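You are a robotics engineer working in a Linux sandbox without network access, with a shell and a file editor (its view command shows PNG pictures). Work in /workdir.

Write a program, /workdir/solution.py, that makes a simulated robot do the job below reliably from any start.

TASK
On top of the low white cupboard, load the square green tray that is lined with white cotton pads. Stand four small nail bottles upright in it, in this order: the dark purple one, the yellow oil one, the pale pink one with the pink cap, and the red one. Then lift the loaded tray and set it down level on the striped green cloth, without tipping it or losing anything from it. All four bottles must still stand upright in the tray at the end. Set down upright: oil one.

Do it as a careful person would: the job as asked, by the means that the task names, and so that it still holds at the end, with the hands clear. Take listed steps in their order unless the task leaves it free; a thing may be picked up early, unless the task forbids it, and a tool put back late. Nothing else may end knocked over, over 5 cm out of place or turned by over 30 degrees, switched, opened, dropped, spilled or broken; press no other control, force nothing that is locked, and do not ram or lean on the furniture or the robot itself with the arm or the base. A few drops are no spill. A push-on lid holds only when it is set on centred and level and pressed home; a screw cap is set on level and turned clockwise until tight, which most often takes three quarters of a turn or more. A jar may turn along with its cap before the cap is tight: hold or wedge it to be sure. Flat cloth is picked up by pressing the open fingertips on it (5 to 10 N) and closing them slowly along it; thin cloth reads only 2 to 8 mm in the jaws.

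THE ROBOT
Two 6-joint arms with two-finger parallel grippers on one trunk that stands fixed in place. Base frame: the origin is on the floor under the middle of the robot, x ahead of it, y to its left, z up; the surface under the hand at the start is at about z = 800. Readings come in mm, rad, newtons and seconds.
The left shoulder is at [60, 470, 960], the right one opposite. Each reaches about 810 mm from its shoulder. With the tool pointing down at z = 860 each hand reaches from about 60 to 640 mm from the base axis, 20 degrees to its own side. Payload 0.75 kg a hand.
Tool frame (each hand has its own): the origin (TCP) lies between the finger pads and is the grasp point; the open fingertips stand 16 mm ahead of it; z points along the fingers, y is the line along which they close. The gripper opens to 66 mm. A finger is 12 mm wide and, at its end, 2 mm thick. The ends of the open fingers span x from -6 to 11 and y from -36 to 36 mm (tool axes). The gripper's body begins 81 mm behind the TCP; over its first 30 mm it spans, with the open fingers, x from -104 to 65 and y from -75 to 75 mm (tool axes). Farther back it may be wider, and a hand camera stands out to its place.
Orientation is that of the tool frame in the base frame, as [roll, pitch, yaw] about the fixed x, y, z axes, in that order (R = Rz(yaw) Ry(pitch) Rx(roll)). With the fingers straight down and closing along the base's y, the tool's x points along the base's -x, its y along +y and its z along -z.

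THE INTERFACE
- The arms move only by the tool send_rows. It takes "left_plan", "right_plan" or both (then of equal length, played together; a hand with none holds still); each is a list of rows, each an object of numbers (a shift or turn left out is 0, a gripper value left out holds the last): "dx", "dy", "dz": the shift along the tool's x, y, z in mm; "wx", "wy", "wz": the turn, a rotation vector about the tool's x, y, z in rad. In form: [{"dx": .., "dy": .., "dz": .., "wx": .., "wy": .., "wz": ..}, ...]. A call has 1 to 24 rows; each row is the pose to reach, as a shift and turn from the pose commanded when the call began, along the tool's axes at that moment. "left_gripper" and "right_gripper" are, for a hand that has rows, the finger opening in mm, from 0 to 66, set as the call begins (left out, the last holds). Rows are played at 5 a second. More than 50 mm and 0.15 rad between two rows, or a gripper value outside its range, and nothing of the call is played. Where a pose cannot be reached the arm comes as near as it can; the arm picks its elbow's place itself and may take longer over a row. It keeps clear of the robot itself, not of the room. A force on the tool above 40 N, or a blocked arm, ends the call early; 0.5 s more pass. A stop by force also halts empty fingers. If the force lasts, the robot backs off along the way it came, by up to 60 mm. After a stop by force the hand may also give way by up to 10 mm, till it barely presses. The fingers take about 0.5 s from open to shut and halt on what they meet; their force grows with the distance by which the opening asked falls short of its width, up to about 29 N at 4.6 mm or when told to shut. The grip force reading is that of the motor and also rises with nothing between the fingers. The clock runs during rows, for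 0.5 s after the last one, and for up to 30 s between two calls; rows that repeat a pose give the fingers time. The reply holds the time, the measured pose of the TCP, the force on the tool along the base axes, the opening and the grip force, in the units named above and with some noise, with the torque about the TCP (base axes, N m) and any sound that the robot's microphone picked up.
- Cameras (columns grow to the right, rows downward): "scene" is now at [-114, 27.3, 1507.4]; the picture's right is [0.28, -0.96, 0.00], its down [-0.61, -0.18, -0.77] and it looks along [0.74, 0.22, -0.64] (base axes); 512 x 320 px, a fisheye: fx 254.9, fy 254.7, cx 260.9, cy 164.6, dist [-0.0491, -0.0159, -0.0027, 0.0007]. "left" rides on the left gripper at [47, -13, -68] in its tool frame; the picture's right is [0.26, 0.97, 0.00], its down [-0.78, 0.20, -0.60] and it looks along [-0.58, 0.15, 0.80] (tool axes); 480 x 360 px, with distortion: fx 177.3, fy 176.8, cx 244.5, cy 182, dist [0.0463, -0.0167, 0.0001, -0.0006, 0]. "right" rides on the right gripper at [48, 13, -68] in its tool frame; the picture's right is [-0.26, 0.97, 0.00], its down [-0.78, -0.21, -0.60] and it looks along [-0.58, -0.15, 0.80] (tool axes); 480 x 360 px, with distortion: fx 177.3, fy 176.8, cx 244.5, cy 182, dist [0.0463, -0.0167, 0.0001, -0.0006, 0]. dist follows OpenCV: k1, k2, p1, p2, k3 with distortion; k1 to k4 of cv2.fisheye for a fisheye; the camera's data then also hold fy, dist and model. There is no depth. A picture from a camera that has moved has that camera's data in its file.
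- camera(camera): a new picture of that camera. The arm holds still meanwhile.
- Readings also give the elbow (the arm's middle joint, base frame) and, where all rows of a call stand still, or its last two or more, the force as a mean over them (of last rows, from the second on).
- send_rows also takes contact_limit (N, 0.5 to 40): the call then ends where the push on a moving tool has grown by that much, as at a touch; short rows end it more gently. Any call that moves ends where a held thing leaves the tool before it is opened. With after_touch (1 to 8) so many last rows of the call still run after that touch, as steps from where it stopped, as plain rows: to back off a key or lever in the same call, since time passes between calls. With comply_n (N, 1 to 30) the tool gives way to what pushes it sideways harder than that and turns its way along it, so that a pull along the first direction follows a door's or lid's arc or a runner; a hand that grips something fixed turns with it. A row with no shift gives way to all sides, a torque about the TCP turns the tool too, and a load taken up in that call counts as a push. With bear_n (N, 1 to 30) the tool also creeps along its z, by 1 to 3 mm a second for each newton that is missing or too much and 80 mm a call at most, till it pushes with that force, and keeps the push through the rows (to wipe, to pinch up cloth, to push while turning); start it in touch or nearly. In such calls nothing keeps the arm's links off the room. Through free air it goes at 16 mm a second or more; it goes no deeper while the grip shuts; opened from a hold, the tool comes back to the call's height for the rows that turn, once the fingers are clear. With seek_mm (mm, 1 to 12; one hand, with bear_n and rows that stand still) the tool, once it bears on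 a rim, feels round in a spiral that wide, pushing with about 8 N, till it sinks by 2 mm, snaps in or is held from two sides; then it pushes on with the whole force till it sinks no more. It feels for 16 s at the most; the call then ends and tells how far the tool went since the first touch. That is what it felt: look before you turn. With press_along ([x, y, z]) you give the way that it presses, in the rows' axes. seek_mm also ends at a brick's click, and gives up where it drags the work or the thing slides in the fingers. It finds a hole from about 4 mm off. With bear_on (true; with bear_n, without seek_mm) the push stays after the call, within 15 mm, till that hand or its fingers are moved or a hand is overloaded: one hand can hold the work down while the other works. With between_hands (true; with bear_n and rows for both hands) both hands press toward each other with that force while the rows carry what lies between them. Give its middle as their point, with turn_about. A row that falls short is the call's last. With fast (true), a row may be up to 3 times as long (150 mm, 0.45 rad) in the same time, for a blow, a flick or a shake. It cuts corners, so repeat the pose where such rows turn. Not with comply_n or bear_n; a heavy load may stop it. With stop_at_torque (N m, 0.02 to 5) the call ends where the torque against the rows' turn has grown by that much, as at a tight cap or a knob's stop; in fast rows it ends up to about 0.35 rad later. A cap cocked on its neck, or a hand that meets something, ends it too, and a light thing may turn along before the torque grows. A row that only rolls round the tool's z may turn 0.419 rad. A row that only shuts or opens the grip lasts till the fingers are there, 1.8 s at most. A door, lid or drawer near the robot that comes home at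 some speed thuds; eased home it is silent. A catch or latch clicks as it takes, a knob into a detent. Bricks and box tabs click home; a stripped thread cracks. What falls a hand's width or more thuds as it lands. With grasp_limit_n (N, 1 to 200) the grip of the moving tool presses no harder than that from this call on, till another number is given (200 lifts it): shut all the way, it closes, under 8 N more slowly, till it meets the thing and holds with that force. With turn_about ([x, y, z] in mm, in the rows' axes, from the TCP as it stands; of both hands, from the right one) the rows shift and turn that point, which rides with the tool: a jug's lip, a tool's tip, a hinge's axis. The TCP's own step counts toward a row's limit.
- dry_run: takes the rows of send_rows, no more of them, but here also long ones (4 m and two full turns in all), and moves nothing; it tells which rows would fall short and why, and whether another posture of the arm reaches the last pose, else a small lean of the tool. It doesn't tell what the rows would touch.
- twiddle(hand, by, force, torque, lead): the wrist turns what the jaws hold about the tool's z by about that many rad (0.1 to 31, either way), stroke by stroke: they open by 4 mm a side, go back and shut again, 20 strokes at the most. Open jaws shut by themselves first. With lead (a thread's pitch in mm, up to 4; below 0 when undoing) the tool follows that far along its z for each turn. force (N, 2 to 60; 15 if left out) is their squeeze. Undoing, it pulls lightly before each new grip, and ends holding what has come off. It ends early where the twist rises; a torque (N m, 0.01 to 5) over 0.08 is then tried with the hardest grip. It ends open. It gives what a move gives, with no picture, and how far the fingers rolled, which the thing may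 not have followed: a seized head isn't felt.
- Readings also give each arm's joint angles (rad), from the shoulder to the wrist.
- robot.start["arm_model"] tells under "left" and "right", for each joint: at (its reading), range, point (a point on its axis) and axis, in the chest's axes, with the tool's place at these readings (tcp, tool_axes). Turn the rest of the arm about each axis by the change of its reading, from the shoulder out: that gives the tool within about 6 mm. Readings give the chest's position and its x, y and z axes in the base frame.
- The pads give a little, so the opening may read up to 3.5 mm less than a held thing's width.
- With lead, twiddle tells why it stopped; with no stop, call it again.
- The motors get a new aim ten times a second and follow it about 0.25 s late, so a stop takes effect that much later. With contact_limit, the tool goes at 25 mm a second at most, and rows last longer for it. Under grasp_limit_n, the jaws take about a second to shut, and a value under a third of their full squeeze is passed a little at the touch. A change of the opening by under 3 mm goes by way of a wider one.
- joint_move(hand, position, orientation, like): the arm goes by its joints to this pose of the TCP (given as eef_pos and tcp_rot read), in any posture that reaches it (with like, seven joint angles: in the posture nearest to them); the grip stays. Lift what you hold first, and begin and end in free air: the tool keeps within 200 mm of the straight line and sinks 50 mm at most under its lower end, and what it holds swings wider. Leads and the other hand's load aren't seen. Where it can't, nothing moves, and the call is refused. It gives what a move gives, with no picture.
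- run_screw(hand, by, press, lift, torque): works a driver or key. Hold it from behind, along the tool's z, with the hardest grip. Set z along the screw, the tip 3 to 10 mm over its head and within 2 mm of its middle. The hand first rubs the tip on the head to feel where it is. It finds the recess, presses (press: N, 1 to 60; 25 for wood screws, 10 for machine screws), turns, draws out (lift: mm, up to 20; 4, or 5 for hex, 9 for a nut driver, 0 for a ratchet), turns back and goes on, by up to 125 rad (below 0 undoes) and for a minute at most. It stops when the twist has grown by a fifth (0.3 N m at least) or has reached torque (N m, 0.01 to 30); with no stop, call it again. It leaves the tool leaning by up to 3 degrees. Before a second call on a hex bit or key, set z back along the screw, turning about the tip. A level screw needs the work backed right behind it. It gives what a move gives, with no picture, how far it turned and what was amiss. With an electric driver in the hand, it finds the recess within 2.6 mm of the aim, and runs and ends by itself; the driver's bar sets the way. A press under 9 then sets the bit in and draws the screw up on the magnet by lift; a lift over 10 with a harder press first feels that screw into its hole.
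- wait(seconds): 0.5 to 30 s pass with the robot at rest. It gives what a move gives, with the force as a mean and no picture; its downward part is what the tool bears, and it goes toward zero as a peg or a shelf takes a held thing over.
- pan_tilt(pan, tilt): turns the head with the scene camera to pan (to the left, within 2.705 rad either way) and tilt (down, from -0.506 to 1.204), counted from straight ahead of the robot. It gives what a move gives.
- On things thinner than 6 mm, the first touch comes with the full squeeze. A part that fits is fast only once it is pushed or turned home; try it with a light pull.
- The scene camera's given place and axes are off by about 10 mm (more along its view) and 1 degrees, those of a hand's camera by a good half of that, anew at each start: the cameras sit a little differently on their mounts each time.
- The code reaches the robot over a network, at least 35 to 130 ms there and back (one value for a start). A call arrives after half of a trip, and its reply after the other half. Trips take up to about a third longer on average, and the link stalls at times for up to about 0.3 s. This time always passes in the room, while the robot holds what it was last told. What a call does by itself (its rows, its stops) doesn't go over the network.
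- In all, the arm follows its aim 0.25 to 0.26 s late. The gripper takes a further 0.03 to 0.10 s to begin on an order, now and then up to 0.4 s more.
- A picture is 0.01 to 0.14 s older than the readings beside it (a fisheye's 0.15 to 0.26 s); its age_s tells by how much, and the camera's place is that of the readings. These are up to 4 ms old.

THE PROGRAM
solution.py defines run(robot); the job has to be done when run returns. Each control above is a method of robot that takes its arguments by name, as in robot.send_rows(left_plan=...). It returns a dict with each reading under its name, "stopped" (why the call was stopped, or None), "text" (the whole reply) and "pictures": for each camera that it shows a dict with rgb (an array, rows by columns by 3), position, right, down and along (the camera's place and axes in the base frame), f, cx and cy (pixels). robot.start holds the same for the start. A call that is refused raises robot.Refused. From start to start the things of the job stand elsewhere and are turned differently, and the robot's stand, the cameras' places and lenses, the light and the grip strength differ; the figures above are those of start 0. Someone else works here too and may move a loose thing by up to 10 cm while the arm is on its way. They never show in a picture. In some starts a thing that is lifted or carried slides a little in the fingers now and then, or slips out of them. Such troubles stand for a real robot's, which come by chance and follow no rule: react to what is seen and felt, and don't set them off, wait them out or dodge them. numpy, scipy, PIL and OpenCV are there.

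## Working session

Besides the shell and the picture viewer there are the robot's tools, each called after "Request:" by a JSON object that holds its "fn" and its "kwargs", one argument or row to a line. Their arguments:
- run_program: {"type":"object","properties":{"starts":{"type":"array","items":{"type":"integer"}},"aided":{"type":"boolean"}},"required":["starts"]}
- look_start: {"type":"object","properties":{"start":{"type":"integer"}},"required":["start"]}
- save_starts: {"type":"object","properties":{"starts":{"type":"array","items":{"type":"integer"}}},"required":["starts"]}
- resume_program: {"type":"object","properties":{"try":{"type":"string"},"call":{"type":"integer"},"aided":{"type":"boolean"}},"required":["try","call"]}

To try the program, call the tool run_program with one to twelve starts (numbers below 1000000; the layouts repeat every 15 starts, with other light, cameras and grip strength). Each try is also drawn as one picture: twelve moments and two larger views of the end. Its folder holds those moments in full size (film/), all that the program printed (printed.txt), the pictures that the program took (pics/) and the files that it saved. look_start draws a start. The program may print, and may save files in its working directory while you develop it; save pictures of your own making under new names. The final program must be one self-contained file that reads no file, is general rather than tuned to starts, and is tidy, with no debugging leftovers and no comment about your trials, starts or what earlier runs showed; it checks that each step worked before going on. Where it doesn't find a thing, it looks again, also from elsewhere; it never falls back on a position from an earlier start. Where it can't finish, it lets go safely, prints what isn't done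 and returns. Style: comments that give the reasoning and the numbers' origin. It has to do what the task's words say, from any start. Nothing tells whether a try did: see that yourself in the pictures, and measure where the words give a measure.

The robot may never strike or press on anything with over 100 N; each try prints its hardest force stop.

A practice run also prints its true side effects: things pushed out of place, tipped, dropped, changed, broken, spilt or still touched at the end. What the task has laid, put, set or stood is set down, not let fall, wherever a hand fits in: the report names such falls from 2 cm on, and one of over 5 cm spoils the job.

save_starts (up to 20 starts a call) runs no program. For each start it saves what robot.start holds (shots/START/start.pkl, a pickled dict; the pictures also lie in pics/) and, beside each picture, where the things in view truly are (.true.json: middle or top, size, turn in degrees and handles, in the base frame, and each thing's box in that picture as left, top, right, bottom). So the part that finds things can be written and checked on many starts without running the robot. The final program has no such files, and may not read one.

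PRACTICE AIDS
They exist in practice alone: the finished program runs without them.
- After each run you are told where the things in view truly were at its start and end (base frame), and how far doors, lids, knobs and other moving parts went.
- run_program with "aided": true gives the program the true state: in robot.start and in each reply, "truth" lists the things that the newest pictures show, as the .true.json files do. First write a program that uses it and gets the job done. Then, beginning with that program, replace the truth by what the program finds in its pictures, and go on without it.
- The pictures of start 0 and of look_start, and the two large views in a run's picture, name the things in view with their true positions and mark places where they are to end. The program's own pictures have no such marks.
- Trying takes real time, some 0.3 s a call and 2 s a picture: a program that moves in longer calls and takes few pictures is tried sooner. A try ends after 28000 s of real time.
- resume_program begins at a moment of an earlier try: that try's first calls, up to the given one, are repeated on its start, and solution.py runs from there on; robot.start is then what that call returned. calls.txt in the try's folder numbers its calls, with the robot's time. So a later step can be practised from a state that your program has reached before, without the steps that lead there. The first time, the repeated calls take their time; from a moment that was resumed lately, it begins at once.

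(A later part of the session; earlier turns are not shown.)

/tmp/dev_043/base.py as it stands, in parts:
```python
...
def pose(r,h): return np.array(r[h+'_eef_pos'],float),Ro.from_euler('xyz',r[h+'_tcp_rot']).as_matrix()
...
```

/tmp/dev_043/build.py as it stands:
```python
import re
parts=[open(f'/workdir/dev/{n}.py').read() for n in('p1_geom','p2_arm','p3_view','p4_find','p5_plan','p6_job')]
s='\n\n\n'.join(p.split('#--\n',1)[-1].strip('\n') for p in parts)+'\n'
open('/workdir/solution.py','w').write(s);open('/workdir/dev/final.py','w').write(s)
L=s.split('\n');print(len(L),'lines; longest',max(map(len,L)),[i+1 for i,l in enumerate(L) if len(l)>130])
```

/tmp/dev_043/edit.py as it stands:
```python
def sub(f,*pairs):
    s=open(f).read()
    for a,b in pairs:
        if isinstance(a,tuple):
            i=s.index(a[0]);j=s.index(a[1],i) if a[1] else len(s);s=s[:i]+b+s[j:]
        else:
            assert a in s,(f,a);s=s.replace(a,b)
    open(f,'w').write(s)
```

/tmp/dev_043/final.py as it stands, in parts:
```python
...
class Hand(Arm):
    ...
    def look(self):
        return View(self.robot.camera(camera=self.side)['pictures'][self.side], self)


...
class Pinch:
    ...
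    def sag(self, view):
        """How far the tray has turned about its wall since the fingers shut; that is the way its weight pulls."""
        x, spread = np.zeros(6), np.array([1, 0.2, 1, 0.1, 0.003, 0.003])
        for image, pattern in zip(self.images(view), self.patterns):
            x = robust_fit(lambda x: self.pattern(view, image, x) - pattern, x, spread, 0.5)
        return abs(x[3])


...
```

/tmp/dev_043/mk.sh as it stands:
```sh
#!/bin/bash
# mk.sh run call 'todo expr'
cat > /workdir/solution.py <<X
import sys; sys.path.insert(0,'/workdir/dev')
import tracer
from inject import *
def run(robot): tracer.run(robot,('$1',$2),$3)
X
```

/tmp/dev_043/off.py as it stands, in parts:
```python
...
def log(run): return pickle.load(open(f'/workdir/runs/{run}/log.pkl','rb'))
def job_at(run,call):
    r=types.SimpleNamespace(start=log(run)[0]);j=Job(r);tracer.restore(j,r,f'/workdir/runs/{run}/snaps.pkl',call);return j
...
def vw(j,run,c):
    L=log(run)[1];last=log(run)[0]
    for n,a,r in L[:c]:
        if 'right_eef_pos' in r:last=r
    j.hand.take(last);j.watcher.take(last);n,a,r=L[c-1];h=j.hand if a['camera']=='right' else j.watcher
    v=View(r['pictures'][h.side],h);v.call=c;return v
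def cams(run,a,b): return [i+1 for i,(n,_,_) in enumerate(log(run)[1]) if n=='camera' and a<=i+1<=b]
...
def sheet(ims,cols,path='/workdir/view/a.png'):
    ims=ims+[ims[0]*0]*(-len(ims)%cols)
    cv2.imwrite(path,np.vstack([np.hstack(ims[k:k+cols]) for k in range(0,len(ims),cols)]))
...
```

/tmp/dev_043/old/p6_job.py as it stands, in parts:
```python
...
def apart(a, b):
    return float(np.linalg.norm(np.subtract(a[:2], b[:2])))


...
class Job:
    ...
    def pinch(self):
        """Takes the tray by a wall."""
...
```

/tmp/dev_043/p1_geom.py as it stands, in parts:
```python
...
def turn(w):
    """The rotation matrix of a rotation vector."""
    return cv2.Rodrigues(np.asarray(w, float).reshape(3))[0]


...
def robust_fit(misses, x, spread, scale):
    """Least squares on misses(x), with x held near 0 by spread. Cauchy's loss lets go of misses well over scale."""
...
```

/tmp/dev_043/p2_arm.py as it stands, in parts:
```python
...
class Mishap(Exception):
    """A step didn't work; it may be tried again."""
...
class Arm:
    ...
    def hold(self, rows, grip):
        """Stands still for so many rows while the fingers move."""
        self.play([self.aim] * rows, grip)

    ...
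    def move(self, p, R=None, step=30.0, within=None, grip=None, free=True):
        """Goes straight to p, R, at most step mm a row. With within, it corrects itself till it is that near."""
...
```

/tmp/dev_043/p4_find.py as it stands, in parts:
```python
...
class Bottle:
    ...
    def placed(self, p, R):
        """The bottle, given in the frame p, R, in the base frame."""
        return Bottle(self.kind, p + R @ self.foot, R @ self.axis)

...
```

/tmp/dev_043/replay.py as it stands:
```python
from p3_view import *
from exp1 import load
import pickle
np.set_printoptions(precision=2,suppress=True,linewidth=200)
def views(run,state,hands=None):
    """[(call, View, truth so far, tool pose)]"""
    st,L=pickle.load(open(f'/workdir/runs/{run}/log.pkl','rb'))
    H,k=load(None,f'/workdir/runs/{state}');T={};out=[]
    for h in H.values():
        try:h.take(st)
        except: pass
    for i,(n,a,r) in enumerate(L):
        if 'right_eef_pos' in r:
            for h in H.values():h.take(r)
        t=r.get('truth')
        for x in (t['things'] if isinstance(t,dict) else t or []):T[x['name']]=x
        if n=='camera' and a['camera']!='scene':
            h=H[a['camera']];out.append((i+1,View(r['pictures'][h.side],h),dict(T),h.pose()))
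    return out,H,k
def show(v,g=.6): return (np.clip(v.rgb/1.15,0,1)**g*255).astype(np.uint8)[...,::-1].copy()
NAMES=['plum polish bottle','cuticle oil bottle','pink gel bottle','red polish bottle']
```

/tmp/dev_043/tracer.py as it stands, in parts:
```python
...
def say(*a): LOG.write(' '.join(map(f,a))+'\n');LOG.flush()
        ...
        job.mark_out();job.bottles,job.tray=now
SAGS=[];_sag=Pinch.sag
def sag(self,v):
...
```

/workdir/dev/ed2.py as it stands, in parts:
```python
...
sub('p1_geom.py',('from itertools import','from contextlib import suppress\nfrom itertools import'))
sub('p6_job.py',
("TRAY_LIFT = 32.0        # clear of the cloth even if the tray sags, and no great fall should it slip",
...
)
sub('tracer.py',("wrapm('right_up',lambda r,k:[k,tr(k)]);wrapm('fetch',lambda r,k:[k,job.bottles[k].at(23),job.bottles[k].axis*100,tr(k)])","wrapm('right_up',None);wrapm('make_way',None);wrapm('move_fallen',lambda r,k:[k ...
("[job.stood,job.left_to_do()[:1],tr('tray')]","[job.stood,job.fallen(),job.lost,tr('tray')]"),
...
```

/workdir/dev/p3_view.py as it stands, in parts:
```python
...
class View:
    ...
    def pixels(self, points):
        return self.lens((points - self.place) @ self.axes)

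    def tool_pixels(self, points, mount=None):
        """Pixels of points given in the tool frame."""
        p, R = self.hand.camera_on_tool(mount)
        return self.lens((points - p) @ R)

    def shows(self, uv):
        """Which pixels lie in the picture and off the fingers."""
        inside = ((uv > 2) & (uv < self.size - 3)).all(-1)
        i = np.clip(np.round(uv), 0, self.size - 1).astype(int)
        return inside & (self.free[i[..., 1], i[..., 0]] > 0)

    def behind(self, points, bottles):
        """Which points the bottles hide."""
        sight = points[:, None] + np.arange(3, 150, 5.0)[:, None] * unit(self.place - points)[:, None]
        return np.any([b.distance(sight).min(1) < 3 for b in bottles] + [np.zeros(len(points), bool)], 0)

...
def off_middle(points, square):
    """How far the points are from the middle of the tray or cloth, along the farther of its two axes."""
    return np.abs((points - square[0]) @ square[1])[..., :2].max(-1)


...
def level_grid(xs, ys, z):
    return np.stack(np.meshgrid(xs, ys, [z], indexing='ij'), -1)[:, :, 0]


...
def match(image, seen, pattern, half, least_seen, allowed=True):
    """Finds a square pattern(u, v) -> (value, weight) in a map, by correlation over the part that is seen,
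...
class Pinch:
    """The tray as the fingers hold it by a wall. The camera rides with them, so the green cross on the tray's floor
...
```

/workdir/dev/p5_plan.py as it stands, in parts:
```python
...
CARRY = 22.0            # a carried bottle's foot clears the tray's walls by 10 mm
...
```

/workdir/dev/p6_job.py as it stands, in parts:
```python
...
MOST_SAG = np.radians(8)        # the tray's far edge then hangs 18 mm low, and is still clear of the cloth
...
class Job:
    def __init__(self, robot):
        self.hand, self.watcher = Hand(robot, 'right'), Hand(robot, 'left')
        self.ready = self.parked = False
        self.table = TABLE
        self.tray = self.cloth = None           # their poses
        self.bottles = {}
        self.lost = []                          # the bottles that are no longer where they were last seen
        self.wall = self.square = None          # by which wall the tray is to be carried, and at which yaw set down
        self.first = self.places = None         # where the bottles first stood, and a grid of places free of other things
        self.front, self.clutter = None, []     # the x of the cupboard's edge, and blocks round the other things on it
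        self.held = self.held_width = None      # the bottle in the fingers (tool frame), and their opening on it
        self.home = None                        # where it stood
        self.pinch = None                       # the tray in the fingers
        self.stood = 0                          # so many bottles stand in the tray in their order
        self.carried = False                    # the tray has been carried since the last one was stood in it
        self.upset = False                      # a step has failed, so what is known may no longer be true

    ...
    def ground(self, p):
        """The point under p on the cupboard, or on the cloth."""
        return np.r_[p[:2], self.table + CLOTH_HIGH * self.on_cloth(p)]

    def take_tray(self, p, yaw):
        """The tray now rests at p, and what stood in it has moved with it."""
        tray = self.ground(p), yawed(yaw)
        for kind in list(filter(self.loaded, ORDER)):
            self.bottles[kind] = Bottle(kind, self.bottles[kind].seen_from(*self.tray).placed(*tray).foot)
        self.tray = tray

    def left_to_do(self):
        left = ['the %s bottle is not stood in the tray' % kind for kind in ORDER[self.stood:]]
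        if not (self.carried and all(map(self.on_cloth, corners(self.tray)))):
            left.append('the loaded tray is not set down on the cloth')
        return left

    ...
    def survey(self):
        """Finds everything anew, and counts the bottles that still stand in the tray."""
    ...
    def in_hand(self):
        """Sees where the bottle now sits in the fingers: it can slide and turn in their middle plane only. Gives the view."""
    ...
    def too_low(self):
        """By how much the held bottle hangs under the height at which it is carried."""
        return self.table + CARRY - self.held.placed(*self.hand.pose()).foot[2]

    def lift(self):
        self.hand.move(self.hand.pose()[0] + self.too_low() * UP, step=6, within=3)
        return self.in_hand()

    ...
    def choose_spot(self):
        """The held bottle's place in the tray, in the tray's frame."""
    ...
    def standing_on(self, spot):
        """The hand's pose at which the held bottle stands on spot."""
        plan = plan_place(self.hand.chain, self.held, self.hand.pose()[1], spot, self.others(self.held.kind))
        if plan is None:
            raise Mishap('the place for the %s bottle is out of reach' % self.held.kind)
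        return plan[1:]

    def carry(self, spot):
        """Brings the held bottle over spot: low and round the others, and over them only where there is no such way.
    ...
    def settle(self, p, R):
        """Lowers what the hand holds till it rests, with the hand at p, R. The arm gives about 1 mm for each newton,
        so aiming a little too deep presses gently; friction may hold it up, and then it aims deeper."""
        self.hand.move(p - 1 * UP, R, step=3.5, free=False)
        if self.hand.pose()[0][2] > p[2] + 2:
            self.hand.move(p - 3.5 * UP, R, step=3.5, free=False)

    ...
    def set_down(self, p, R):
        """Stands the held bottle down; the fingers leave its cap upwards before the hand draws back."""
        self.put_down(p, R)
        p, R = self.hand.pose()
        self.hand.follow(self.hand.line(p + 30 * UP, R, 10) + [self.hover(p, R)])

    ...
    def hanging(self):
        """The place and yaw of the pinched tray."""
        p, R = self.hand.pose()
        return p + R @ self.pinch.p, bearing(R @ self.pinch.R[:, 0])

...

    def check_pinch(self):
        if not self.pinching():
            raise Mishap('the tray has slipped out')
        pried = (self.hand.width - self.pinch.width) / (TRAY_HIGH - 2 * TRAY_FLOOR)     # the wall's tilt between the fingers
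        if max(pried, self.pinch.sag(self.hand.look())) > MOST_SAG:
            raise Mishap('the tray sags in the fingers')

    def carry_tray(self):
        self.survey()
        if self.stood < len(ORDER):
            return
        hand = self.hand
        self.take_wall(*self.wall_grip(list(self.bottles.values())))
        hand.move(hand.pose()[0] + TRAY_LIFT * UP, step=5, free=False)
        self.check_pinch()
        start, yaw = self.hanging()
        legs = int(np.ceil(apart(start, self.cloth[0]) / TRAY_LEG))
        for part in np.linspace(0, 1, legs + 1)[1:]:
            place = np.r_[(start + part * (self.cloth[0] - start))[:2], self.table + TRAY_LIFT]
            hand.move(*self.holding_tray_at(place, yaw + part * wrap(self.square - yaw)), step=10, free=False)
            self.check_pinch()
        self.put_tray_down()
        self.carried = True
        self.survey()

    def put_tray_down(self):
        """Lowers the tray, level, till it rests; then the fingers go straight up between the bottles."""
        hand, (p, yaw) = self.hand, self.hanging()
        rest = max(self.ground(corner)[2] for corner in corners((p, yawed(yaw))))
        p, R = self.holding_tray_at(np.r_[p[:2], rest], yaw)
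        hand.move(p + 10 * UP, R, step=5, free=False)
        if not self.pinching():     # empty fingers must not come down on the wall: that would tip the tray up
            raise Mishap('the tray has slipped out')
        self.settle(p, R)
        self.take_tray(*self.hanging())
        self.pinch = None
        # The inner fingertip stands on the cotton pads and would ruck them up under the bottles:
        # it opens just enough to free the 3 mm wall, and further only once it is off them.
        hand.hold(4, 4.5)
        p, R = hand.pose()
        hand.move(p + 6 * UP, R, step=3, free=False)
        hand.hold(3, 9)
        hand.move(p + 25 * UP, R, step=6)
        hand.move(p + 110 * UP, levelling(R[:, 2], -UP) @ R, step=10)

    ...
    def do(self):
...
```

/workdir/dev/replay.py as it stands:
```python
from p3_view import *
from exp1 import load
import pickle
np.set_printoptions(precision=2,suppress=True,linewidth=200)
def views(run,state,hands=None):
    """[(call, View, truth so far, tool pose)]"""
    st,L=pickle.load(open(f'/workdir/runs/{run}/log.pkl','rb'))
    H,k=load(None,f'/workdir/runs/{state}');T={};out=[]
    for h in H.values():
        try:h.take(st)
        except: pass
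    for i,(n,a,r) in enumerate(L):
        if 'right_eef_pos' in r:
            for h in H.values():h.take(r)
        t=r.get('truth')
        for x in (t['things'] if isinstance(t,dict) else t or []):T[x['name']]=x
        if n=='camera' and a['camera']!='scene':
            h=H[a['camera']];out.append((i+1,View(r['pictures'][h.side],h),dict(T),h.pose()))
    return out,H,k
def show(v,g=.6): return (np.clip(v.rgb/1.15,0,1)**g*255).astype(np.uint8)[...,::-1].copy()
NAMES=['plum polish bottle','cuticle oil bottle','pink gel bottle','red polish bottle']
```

```bash
cd /workdir/dev; cat > an56.py <<'E'
"""sag/slide estimates against the truth"""
from off import *
import re,glob
def cases(run):
    L=[l.split() for l in open(f'/workdir/runs/{run}/trace.txt')]
    walls=[int(l[0]) for l in L if len(l)>2 and l[2]=='take_wall']
    for w in walls:
        j=job_at(run,w);log_=log(run)[1]
        if not j.pinch:continue
        v0=vw(j,run,w);p,R=j.hand.pose();tray=(p+R@j.pinch.p,R@j.pinch.R)
        def tr(c):
            t=[x for x in log_[c-1][2]['truth'] if x['name']=='cotton pad tray']
            return t[0] if t else None
        t0=tr(w);z0=p[2];vs=[]
        for c in cams(run,w+1,w+14):
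            if log_[c-1][1]['camera']!='right':break
            v=vw(j,run,c)
            if j.hand.width>3:break
            t=tr(c)
            if t and t0:vs.append((v,(j.hand.pose()[0][2]-z0)-(t['centre'][2]-t0['centre'][2]),t['tilt'],j.hand.width))
        vw(j,run,w)
        yield j,v0,tray,vs
if __name__=='__main__':
  for run in sys.argv[1:]:
    for j,v0,tray,vs in cases(run):
        P=Pinch(v0,tray,j.bottles.values())
        print(run,v0.call,'pts',len(P.floor),' | '.join('drop %.1f tilt %d: est %s'%(d,t,np.round(P.drop(v),1) if hasattr(P,'drop') else '%.1f'%np.degrees(tracer._sag(P,v))) for v,d,t,w in vs),flush=True)
E
ls -d ../runs/0{28,37,39,42,45}_* | xargs -n1 basename | tr '\n' ' '; python3 an56.py $(ls -d ../runs/0{37,39,42,45}_* | xargs -n1 basename) 2>&1 | cut -c1-260
```

```text
028_start22 028_start23 037_start24 037_start25 037_start26 037_start28 039_start22 039_start26 039_start27 039_start7007 042_start26 045_start11011 045_start18018 045_start9009 037_start24 224 pts 961 drop 0.4 tilt 1: est 0.0 | drop -1.0 tilt 1: est 0.0 | drop -0.3 tilt 1: est 0.2 | drop -0.5 tilt 1: est 0.2
037_start24 269 pts 1038 drop 1.4 tilt 0: est 1.4 | drop 0.5 tilt 1: est 1.4 | drop 0.8 tilt 1: est 1.4
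037_start25 173 pts 1186 
037_start25 205 pts 1167 drop 1.2 tilt 1: est 0.5 | drop -0.4 tilt 0: est 2.5 | drop -0.5 tilt 1: est 3.4 | drop -0.7 tilt 1: est 4.0
037_start26 190 pts 1085 drop 18.3 tilt 16: est 16.7
037_start26 228 pts 1458 drop 4.7 tilt 4: est 3.9 | drop 16.5 tilt 15: est 15.4
037_start26 275 pts 1523 drop 4.8 tilt 6: est 4.1 | drop 3.4 tilt 5: est 4.2 | drop 2.3 tilt 5: est 4.2
037_start28 199 pts 995 drop 0.3 tilt 1: est 0.9 | drop -1.1 tilt 0: est 0.9 | drop -0.8 tilt 0: est 0.9 | drop 6.4 tilt 4: est 5.2
037_start28 247 pts 958 drop 1.3 tilt 1: est 0.9 | drop 0.3 tilt 1: est 0.9 | drop -0.1 tilt 1: est 0.9
039_start22 146 pts 294 drop 0.5 tilt 1: est 0.5 | drop -0.1 tilt 0: est 0.3 | drop -1.6 tilt 0: est 0.4 | drop -1.5 tilt 0: est 0.3 | drop -1.5 tilt 0: est 1.0
039_start26 184 pts 295 drop 0.5 tilt 1: est 0.4 | drop -0.9 tilt 1: est 0.7 | drop -1.3 tilt 1: est 0.8 | drop -1.0 tilt 0: est 0.8
039_start27 160 pts 314 drop 0.3 tilt 1: est 0.8 | drop -1.0 tilt 1: est 1.0 | drop -1.9 tilt 1: est 1.3 | drop -2.6 tilt 1: est 1.2 | drop -2.5 tilt 1: est 3.3
039_start7007 154 pts 343 drop 0.7 tilt 1: est 0.7 | drop -0.7 tilt 0: est 0.7 | drop -1.3 tilt 0: est 0.7 | drop -1.5 tilt 0: est 0.6 | drop -1.9 tilt 1: est 0.6
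042_start26 35 pts 315 drop 1.0 tilt 2: est 0.6 | drop 0.2 tilt 2: est 0.7 | drop 6.1 tilt 3: est 4.8
045_start11011 155 pts 260 drop -0.1 tilt 1: est 0.3 | drop -1.1 tilt 1: est 0.4 | drop -2.7 tilt 1: est 0.1 | drop -2.9 tilt 1: est 1.2 | drop -3.1 tilt 1: est 5.8
045_start18018 185 pts 337 drop -0.7 tilt 0: est 0.3 | drop -1.3 tilt 1: est 0.0 | drop 5.7 tilt 1: est 5.6 | drop 6.0 tilt 1: est 7.7 | drop 5.6 tilt 1: est 9.3
045_start18018 234 pts 205 drop 1.9 tilt 0: est 0.8 | drop 1.0 tilt 1: est 1.1
045_start9009 192 pts 289 drop -0.2 tilt 0: est 0.2 | drop -1.6 tilt 1: est 0.1 | drop -2.4 tilt 1: est 0.7 | drop -2.7 tilt 1: est 0.6 | drop -2.6 tilt 1: est 1.3
```

```bash
cd /workdir/dev; cat > an57.py <<'E'
from an56 import *
import pickle,os
class P2:
    def __init__(self,view,tray,bottles,grow,zs,blurs):
        p,R=view.hand.pose();self.p=(tray[0]-p)@R;self.zs,self.blurs=zs,blurs
        s=np.arange(-57,58,2.0);floor=tray[0]+level_grid(s,s,TRAY_FLOOR).reshape(-1,3)@tray[1].T
        uv=view.pixels(floor);seen=view.shows(uv)&~view.behind(floor,bottles)
        self.floor=(floor[seen]-p)@R
        m=np.zeros(view.light.shape,np.uint8)
        if grow is None:m[:]=1
        elif grow=='rim':
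            rim=view.pixels(np.linspace(tray[0]+0*UP,tray[0],1)[0]+np.array([[a,b,TRAY_HIGH] for a in np.linspace(-62,62,32) for b in np.linspace(-62,62,32)])@tray[1].T)
            cv2.fillConvexPoly(m,cv2.convexHull(np.int32(np.clip(rim,-2000,2000))),1)
        else:
            cv2.fillConvexPoly(m,cv2.convexHull(np.int32(uv[seen])),1);m=cv2.dilate(m,np.ones((2*grow+1,)*2,np.uint8))
        self.mask=(m&view.free).astype(np.float32)
        self.patterns=[self.pattern(view,i,np.zeros(6)) for i in self.images(view)]
    def images(self,view):
        r,g,_=np.moveaxis(cv2.GaussianBlur(view.picture['rgb'].astype(np.float32),(0,0),1.5),-1,0)
        green=np.clip((g-r)/(g+r+10),-0.08,0.2)
        return [cv2.GaussianBlur(green*self.mask,(0,0),k)/(cv2.GaussianBlur(self.mask,(0,0),k)+1e-3) for k in self.blurs]
    pattern=Pinch.pattern
    def drop(self,view):
        x,spread=np.zeros(6),np.array([1,.2,self.zs,.1,.003,.003])
        for image,pattern in zip(self.images(view),self.patterns):x=robust_fit(lambda x:self.pattern(view,image,x)-pattern,x,spread,.5)
        return (x[:3]+turn(x[3:])@(self.p-FINGER_END)-(self.p-FINGER_END))[2]
runs=[os.path.basename(r) for r in sorted(glob.glob('/workdir/runs/*')) if re.match('0(37|39|42|45)',os.path.basename(r))]
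C=[(run,*c) for run in runs for c in cases(run)]
rows=[]
for run,j,v0,tray,vs in C:
    vw(j,run,v0.call)
    Ps=[P2(v0,tray,j.bottles.values(),*a) for a in[(None,1,(12,6,3)),(None,4,(12,6,3)),('rim',1,(12,6,3)),('rim',4,(12,6,3)),(0,1,(12,6,3)),(0,4,(12,6,3)),(6,2,(12,6,3))]]
    for v,d,t,w in vs:print(run,v.call,'true %5.1f %2d w %.1f'%(d,t,w),' '.join('%6.1f'%P.drop(v) for P in Ps),flush=True)
E
python3 an57.py 2>&1 | cut -c1-200
```

```text
037_start24 226 true   0.4  1 w 0.4   -0.1   -0.1   -0.1   -0.1   -0.1   -0.1   -0.1
037_start24 228 true  -1.0  1 w 0.4   -0.2   -0.2   -0.2   -0.2   -0.1   -0.2   -0.2
037_start24 230 true  -0.3  1 w 0.4   -0.3   -0.3   -0.3   -0.3   -0.2   -0.2   -0.3
037_start24 232 true  -0.5  1 w 0.4   -0.2   -0.2   -0.2   -0.2   -0.1   -0.1   -0.2
037_start24 271 true   1.4  0 w 0.4    1.3    1.3    1.3    1.3    1.3    1.3    1.3
037_start24 273 true   0.5  1 w 0.4    1.4    1.3    1.4    1.3    1.4    1.3    1.3
037_start24 275 true   0.8  1 w 0.4    1.4    1.4    1.4    1.4    1.4    1.3    1.4
037_start25 207 true   1.2  1 w 0.5    1.0    1.2    1.0    1.2    1.1    1.2    1.1
037_start25 209 true  -0.4  0 w 0.5    3.8    4.1    3.8    4.1    3.7    4.1    4.0
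037_start25 211 true  -0.5  1 w 0.5    4.6    5.1    4.6    5.1    4.6    5.1    4.9
037_start25 213 true  -0.7  1 w 0.5    5.3    5.9    5.3    5.9    5.3    5.9    5.6
037_start26 192 true  18.3 16 w 2.2   17.6   12.1   17.6   12.1   17.7   12.1   16.7
037_start26 230 true   4.7  4 w 1.1    4.4    4.5    4.4    4.5    4.4    4.5    4.5
037_start26 232 true  16.5 15 w 2.9   17.2   18.2   17.2   18.2   17.2   18.2   17.6
037_start26 277 true   4.8  6 w 1.4    3.6    2.2    3.6    2.2    3.7    2.1    2.9
037_start26 279 true   3.4  5 w 1.4    3.7    2.2    3.7    2.2    3.8    2.2    3.0
037_start26 281 true   2.3  5 w 1.4    3.7    2.4    3.7    2.4    3.7    2.3    3.0
037_start28 201 true   0.3  1 w 0.4    0.5    0.4    0.5    0.4    0.5    0.3    0.4
037_start28 203 true  -1.1  0 w 0.4    0.6    0.5    0.6    0.5    0.6    0.4    0.5
037_start28 205 true  -0.8  0 w 0.4    0.6    0.4    0.6    0.4    0.6    0.3    0.4
037_start28 207 true   6.4  4 w 0.4    7.1    7.8    7.1    7.8    7.1    7.8    7.6
037_start28 249 true   1.3  1 w 0.4    1.0    1.0    1.0    1.0    1.0    1.0    1.0
037_start28 251 true   0.3  1 w 0.4    1.0    1.0    1.0    1.0    1.0    1.0    1.0
037_start28 253 true  -0.1  1 w 0.4    1.0    1.0    1.0    1.0    1.0    1.0    1.0
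039_start22 148 true   0.5  1 w 0.6    0.7    0.7    0.7    0.7    0.8    0.7    0.7
039_start22 150 true  -0.1  0 w 0.6    0.3    0.3    0.4    0.4    0.4    0.4    0.3
039_start22 152 true  -1.6  0 w 0.6    0.4    0.4    0.4    0.4    0.4    0.4    0.4
039_start22 154 true  -1.5  0 w 0.6    0.4    0.4    0.5    0.5    0.6    0.6    0.4
039_start22 156 true  -1.5  0 w 0.6    1.4    1.4    1.4    1.4    1.8    1.7    1.4
039_start26 186 true   0.5  1 w 0.7    0.1    0.1    0.1    0.1    0.1    0.1    0.1
039_start26 188 true  -0.9  1 w 0.7    0.2    0.2    0.2    0.2    0.2    0.2    0.2
039_start26 190 true  -1.3  1 w 0.7    0.2    0.2    0.2    0.2    0.2    0.2    0.2
039_start26 192 true  -1.0  0 w 0.7    0.3    0.3    0.3    0.3    0.3    0.3    0.3
039_start27 162 true   0.3  1 w 0.3    1.0    0.9    1.0    0.9    1.2    1.1    1.0
039_start27 164 true  -1.0  1 w 0.3    1.2    0.9    1.2    0.9    1.2    1.2    1.1
039_start27 166 true  -1.9  1 w 0.3    1.6    1.2    1.6    1.1    1.6    1.5    1.5
039_start27 168 true  -2.6  1 w 0.3    1.5    1.0    1.5    1.0    1.6    1.5    1.4
039_start27 170 true  -2.5  1 w 0.3    3.9    3.6    4.0    3.6    4.1    3.8    3.8
039_start7007 156 true   0.7  1 w 0.4    0.6    0.6    0.6    0.6    0.7    0.6    0.6
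039_start7007 158 true  -0.7  0 w 0.4    0.7    0.7    0.7    0.7    0.7    0.7    0.7
039_start7007 160 true  -1.3  0 w 0.4    0.8    0.7    0.8    0.7    0.8    0.8    0.7
039_start7007 162 true  -1.5  0 w 0.4    0.7    0.7    0.7    0.7    0.7    0.7    0.7
039_start7007 164 true  -1.9  1 w 0.4    0.7    0.7    0.7    0.7    0.7    0.7    0.7
042_start26 37 true   1.0  2 w 0.4    0.7    0.7    0.7    0.7    0.7    0.7    0.7
042_start26 39 true   0.2  2 w 0.4    1.1    1.3    1.1    1.3    1.1    1.3    1.2
042_start26 41 true   6.1  3 w 0.7    6.7    7.5    6.7    7.5    6.7    7.5    7.1
045_start11011 157 true  -0.1  1 w 0.2   -0.3   -0.3   -0.3   -0.3   -0.3   -0.4   -0.3
045_start11011 159 true  -1.1  1 w 0.2   -0.7   -0.7   -0.7   -0.8   -0.7   -0.7   -0.7
045_start11011 161 true  -2.7  1 w 0.2   -0.5   -0.7   -0.5   -0.7    0.0   -0.0   -0.3
045_start11011 163 true  -2.9  1 w 0.2    1.3    1.3    1.2    1.3    0.4    0.3    1.4
045_start11011 165 true  -3.1  1 w 0.2    6.4    6.5    6.4    6.5    4.8    6.0    6.5
045_start18018 187 true  -0.7  0 w 0.2   -0.4   -0.4   -0.4   -0.4   -0.4   -0.4   -0.4
045_start18018 189 true  -1.3  1 w 0.2   -0.1   -0.1   -0.1   -0.1   -0.0   -0.0   -0.1
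045_start18018 191 true   5.7  1 w 0.4    7.9    8.1    7.9    8.1    7.9    8.1    8.0
045_start18018 193 true   6.0  1 w 0.4   10.6   10.6   10.5   10.6   10.5   10.6   10.5
045_start18018 195 true   5.6  1 w 0.4   12.4   12.1   12.4   12.1   12.3   12.1   12.6
045_start18018 236 true   1.9  0 w 0.2    0.8    0.9    0.8    0.9    0.7    0.7    0.9
045_start18018 238 true   1.0  1 w 0.2    1.1    1.2    1.1    1.2    1.0    1.2    1.2
045_start9009 194 true  -0.2  0 w 0.4    0.8    0.8    0.8    0.8    0.8    0.9    0.8
045_start9009 196 true  -1.6  1 w 0.4    0.7    0.7    0.7    0.7    1.0    0.9    0.7
045_start9009 198 true  -2.4  1 w 0.4    1.2    1.2    1.3    1.2    1.4    1.4    1.2
045_start9009 200 true  -2.7  1 w 0.4    1.2    1.2    1.2    1.2    1.3    1.3    1.2
045_start9009 202 true  -2.6  1 w 0.4    2.1    2.0    2.1    2.0    2.3    2.2    2.1
```

```bash
cd /workdir/dev; python3 - <<'E'
from an56 import *
ims=[]
for run,cs in(('045_start11011',(155,161,165)),('045_start18018',(185,191,195)),('037_start25',(205,207,213))):
    j=job_at(run,cs[0])
    for c in cs:
        v=vw(j,run,c);im=pic(v)
        for u in v.tool_pixels(j.pinch.floor)[::3]:cv2.circle(im,tuple(int(x) for x in u),0,(0,0,255),-1)
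        ims.append(im)
sheet(ims,3,'/tmp/a.png')
E
```

```text
(no output)
```

View /tmp/a.png

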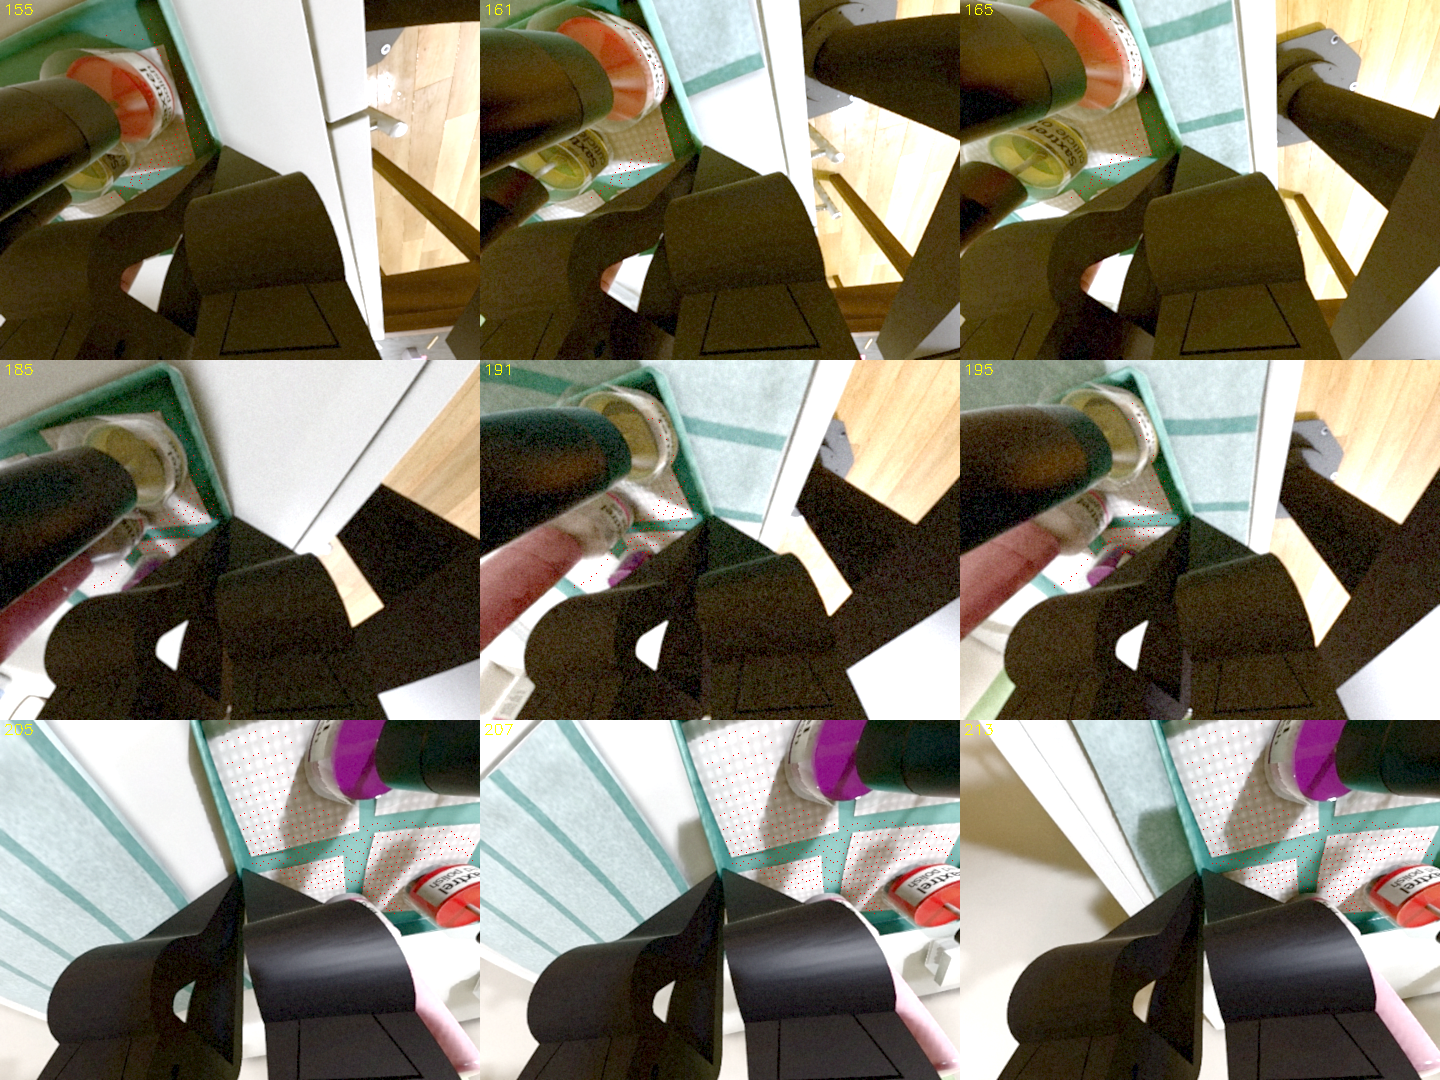

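```bash
cd /workdir/dev; python3 - <<'E'
import edit
edit.sub('p6_job.py',
("""        self.put_tray_down()
        self.carried = True
        self.survey()
""","""        self.put_tray_down()
        self.survey()
        if self.left_to_do():
            raise Mishap('after the carry, ' + self.left_to_do()[0])
"""),
("""        self.take_tray(*self.hanging())
        self.pinch = None
        # The inner""","""        self.take_tray(*self.hanging())
        self.pinch, self.carried = None, apart(self.tray[0], self.cloth[0]) < 15       # else it has been put down on the way
        # The inner"""),
("# the tray has been carried since the last one was stood in it","# the tray has been carried to the cloth since the last one was put in"))
open('inject.py','a').write('''
def slide_at_wall(kind,by,gap):
    """the held bottle is regripped `by` mm higher, `gap` mm before the wall, without the job knowing"""
    def todo(job):
        import tracer
        hand=job.hand;job.lift();spot=job.tray[0]+job.tray[1]@job.choose_spot();foot=job.held.placed(*hand.pose()).foot
        stop=next(q for q in np.linspace(spot,foot,200) if off_middle(q,job.tray)>TRAY_HALF+BODY_RADIUS+gap)
        job.carry(job.ground(stop));p,R=hand.pose();down=p-(CARRY-job.too_low())*UP
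        job.settle(down,R);hand.hold(3,26);hand.move(down+by*UP,R,step=5,within=1.5);hand.hold(4,0);hand.move(p,R,step=5)
        tracer.say('slid; width',hand.width)
        try:job.carry(spot);job.in_hand();job.set_down(*job.standing_on(spot))
        except Mishap as m:print(m)
        job.upset=True
        return job.do()
    return todo
''')
E
grep -n "pick\|in_hand" ../runs/045_start11011/trace.txt | cut -c1-100; ./mk.sh 045_start11011 $(grep "pick red" ../runs/045_start11011/trace.txt | cut -d' ' -f1) 'slide_at_wall("red",21,4)'; cat ../solution.py
```

```text
2:49 108s pick purple tool (21.5,0.0,56.1) err (-2.9,-1.0,0.1) tilt 0.7 true (546.0,-90.0,800.0) til
3:52 112s in_hand purple tool (20.5,0.0,55.5) err (-2.2,-0.5,0.4) tilt 1.1 true (545.0,-89.0,822.0) 
5:60 128s in_hand purple tool (20.8,0.0,55.8) err (-2.9,-2.2,0.9) tilt 0.4 true (408.0,40.0,820.0) t
8:72 147s pick oil tool (31.2,-0.0,52.1) err (-1.4,0.3,0.2) tilt 1.4 true (544.0,10.0,800.0) tilt 0 
9:74 149s in_hand oil tool (31.3,-0.0,51.6) err (-1.8,-0.5,0.9) tilt 1.2 true (545.0,11.0,823.0) til
11:80 160s in_hand oil tool (31.1,0.0,51.8) err (-2.3,-0.6,-0.3) tilt 0.4 true (432.0,-31.0,822.0) t
14:91 177s pick pink tool (43.2,0.0,43.4) err (-3.1,-4.5,0.4) tilt 0.8 true (500.0,100.0,801.0) tilt
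15:94 181s in_hand pink tool (41.4,0.0,43.6) err (-2.5,-3.7,1.6) tilt 0.6 true (501.0,100.0,822.0) t
17:99 189s in_hand pink tool (41.4,0.0,43.6) err (-1.6,-3.8,0.2) tilt 0.6 true (440.0,14.0,823.0) ti
20:112 208s pick red tool (31.3,0.0,55.5) err (-1.8,-1.9,1.1) tilt 0.5 true (391.0,110.0,800.0) tilt
21:115 212s in_hand red tool (31.3,0.0,55.5) err (-1.8,-2.0,0.7) tilt 0.7 true (392.0,110.0,822.0) t
23:123 228s in_hand red tool (31.3,-0.0,55.5) err (-2.7,-2.2,-1.4) tilt 0.1 true (393.0,-43.0,823.0)
import sys; sys.path.insert(0,'/workdir/dev')
import tracer
from inject import *
def run(robot): tracer.run(robot,('045_start11011',112),slide_at_wall("red",21,4))
```

Request:
{"fn": "resume_program", "kwargs": {
  "try": "045_start11011",
  "call": 112,
  "aided": true
}}

```text
start 11011: the program ran to its end; ended at 395 s after 102 calls; force stops 0; side effects: none; picture: runs/046_start11011/film.png
truly, at the start (base frame, mm): pad tray top [439.0, -11.0, 804.0], turned -11.0 degrees; cuticle oil bottle middle [545.0, 10.0, 823.0], turned -90.0 degrees; pink gel bottle middle [500.0, 100.0, 823.0], turned -90.0 degrees; red polish bottle middle [390.0, 110.0, 823.0], turned -90.0 degrees; cotton pad tray middle [439.0, -11.0, 806.0], turned -11.0 degrees; small terry cloth middle [427.0, -252.0, 803.0], its own corners [[328.0, -148.0, 803.0], [322.0, -346.0, 803.0], [521.0, -352.0, 803.0], [527.0, -155.0, 803.0]], 100% lying open; spray bottle trigger middle [363.0, 310.0, 1025.0], turned to -0.0 degrees (shut 0.0, open 20.0); red polish brush middle [390.0, 110.0, 841.0], turned -90.0 degrees; cotton pad middle [408.0, -32.0, 802.0], its own corners [[375.0, -50.0, 802.0], [423.0, -61.0, 802.0], [442.0, -14.0, 802.0], [392.0, -3.0, 802.0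]], 100% lying open; cotton pad middle [467.0, -42.0, 802.0], its own corners [[434.0, -63.0, 802.0], [484.0, -71.0, 802.0], [500.0, -23.0, 802.0], [450.0, -14.0, 802.0]], 100% lying open; spray bottle middle [400.0, 310.0, 935.0], turned 0.0 degrees; pink gel brush middle [500.0, 100.0, 841.0], turned -90.0 degrees; cotton pad middle [419.0, 28.0, 802.0], its own corners [[387.0, 6.0, 802.0], [437.0, 0.0, 802.0], [450.0, 49.0, 802.0], [400.0, 55.0, 802.0]], 100% lying open; cuticle oil brush middle [545.0, 10.0, 841.0], turned -90.0 degrees; cotton pad middle [478.0, 17.0, 802.0], its own corners [[447.0, -7.0, 802.0], [497.0, -10.0, 802.0], [508.0, 40.0, 802.0], [458.0, 43.0, 802.0]], 100% lying open; hand cream tube middle [620.0, -50.0, 865.0], turned 90.0 degrees
truly, at the end (base frame, mm): plum polish bottle middle [382.0, -195.0, 830.0], turned -68.0 degrees; pad tray top [428.0, -245.0, 809.0], turned -1.0 degrees; cuticle oil bottle middle [420.0, -267.0, 830.0], turned -78.0 degrees; pink gel bottle middle [423.0, -219.0, 830.0], turned -66.0 degrees; red polish bottle middle [379.0, -293.0, 830.0], turned -177.0 degrees; cotton pad tray middle [428.0, -245.0, 811.0], turned -1.0 degrees; small terry cloth middle [427.0, -252.0, 803.0], its own corners [[328.0, -148.0, 803.0], [322.0, -346.0, 803.0], [521.0, -352.0, 803.0], [527.0, -155.0, 803.0]], 100% lying open; red polish brush middle [379.0, -293.0, 848.0], turned -177.0 degrees; cuticle oil brush middle [420.0, -267.0, 848.0], turned -78.0 degrees; plum polish brush middle [382.0, -195.0, 848.0], turned -68.0 degrees; pink gel brush middle [424.0, -219.0, 848.0], turned -66.0 degrees; spray bottle middle [400.0, 310.0, 935.0], turned 0.0 degrees; cotton pad middle [400.0, -273.0, 807.0], its own corners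 [[369.0, -295.0, 807.0], [419.0, -300.0, 807.0], [430.0, -250.0, 807.0], [380.0, -246.0, 807.0]], 100% lying open; cotton pad middle [402.0, -214.0, 807.0], its own corners [[373.0, -240.0, 807.0], [424.0, -239.0, 807.0], [430.0, -188.0, 807.0], [380.0, -189.0, 807.0]], 100% lying open; cotton pad middle [460.0, -274.0, 807.0], its own corners [[430.0, -299.0, 807.0], [480.0, -300.0, 807.0], [489.0, -250.0, 807.0], [438.0, -249.0, 807.0]], 100% lying open; cotton pad middle [462.0, -216.0, 807.0], its own corners [[435.0, -244.0, 807.0], [485.0, -240.0, 807.0], [489.0, -190.0, 807.0], [439.0, -193.0, 807.0]], 100% lying open
truly, parts that move: spray bottle trigger turns from 0 (shut) to 20 (open) degrees: -0 at the start, -0 to -0 on the way, -0 at the end; body lotion pump bottle pump slides from 0 (shut) to 13 (open) mm: -0 at the start, -0 to -0 on the way, -0 at the end
the red bottle has slid to the end of its cap
The four bottles stand in the tray, and the tray stands on the cloth.
```

```bash
cd /workdir; d=$(ls -d runs/04[6-9]_start11011 | tail -1); echo $d; cut -c1-190 $d/trace.txt
```

```text
runs/046_start11011
2 210s in_hand red tool (31.3,0.0,55.5) err (-2.1,-2.5,1.1) tilt 0.5 true (392.0,111.0,819.0) tilt 0 yaw -90.0 w 18.0
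slid; width 15.0
14 237s in_hand red tool (43.1,0.0,74.2) err (-3.8,-0.4,0.0) tilt 0.6 true (378.0,59.0,801.0) tilt 1 yaw -129.0 w 15.0
15 237s see_tray True 2 (-1.1,-1.8,0.0)
15 carry MISHAP the red bottle has slid to the end of its cap
18 243s free_hand
23 251s see_tray True 2 (-2.2,0.3,0.0)
25 255s survey tray (-2.2,0.3,0.0) cloth (-1.0,0.0,0.0) (-1.7,0.5,-0.6) (-1.3,0.1,-1.5) (-3.0,-1.4,-1.0) (-1.7,-0.3,-1.6) 3 [] [] true (439.0,-25.0,800.0) tilt 0 yaw -3.0
37 272s pick red tool (25.7,0.0,57.3) err (-0.5,-1.9,-0.2) tilt 0.3 true (378.0,59.0,801.0) tilt 1 yaw -129.0 w 18.3
39 275s in_hand red tool (23.2,-0.0,60.9) err (-2.2,1.2,-1.9) tilt 2.3 true (379.0,60.0,823.0) tilt 0 yaw -129.0 w 18.3
40 275s see_tray True 2 (-0.5,-0.1,0.0)
47 293s in_hand red tool (23.2,-0.0,60.9) err (-2.0,0.0,-4.0) tilt 0.0 true (400.0,-63.0,826.0) tilt 2 yaw 171.0 w 18.3
48 293s see_tray True 2 (-1.8,0.4,0.0)
53 303s load red in tray (-44.2,41.2,1.0) err (-2.1,-0.8,-1.0) true (396.0,-66.0,802.0) tilt 1 yaw 176.0 tray (-1.8,0.4,0.0) true (439.0,-25.0,800.0) tilt 0 yaw -3.0
58 310s see_tray True 2 (-2.4,0.0,0.0)
60 314s survey tray (-2.4,0.0,0.0) cloth (-1.0,3.0,0.0) (-1.8,0.2,-1.1) (-1.2,-0.2,-1.4) (-3.0,-0.9,-1.1) (-0.8,-0.8,-1.3) 4 [] [] true (439.0,-25.0,800.0) tilt 0 yaw -3.0
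68 329s see_tray True 2 (-0.7,-0.2,0.0)
76 344s take_wall tip (374.2,-25.3,2.8) 0.2 33.2 true (440.0,-24.0,800.0) tilt 0 yaw -3.0
78 348s check_pinch tip (373.4,-25.9,36.5) 0.2 32.8 true (440.0,-24.0,834.0) tilt 0 yaw -3.0 [1, 1, 0, 1] sag 0.7
80 351s check_pinch tip (369.8,-80.9,37.1) 0.2 33.2 true (436.0,-79.0,836.0) tilt 1 yaw -3.0 [1, 1, 1, 2] sag 1.5
82 355s check_pinch tip (367.1,-137.9,38.3) 0.2 33.4 true (433.0,-135.0,838.0) tilt 1 yaw -2.0 [2, 1, 1, 2] sag 4.3
84 358s check_pinch tip (365.1,-194.0,37.7) 0.2 32.6 true (431.0,-190.0,838.0) tilt 1 yaw -1.0 [3, 1, 0, 2] sag 6.3
86 362s check_pinch tip (361.8,-250.6,39.0) 0.2 32.8 true (427.0,-246.0,840.0) tilt 1 yaw -1.0 [3, 0, 0, 1] sag 6.9
100 392s see_tray True 2 (-1.4,-0.2,0.0)
102 395s survey tray (-1.4,-0.2,0.0) cloth (2.0,3.0,0.0) (-0.9,-0.7,-3.6) (-1.0,-1.1,-3.4) (-1.3,-0.9,-3.4) (-0.8,-0.9,-4.4) 4 [] [] true (428.0,-245.0,805.0) tilt 0 yaw -1.0
RESULT [] False
```

```bash
cd /workdir/dev; python3 - <<'E'
import edit
edit.sub('p6_job.py',
("""    def check_pinch(self):
        if not""",'''    def check_pinch(self):
        """A sagging tray pries the fingers apart. Only then is the camera asked too, since the pads that it goes by may creep."""
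        if not'''),
("""        if max(pried, self.pinch.sag(self.hand.look())) > MOST_SAG:
""","""        if pried > 0 and max(pried, self.pinch.sag(self.hand.look())) > MOST_SAG:
"""))
edit.sub('tracer.py',("SAGS=[];","SAGS=[0];"))
E
python3 build.py; cp final.py final_047.py
```

```text
1896 lines; longest 130 []
```

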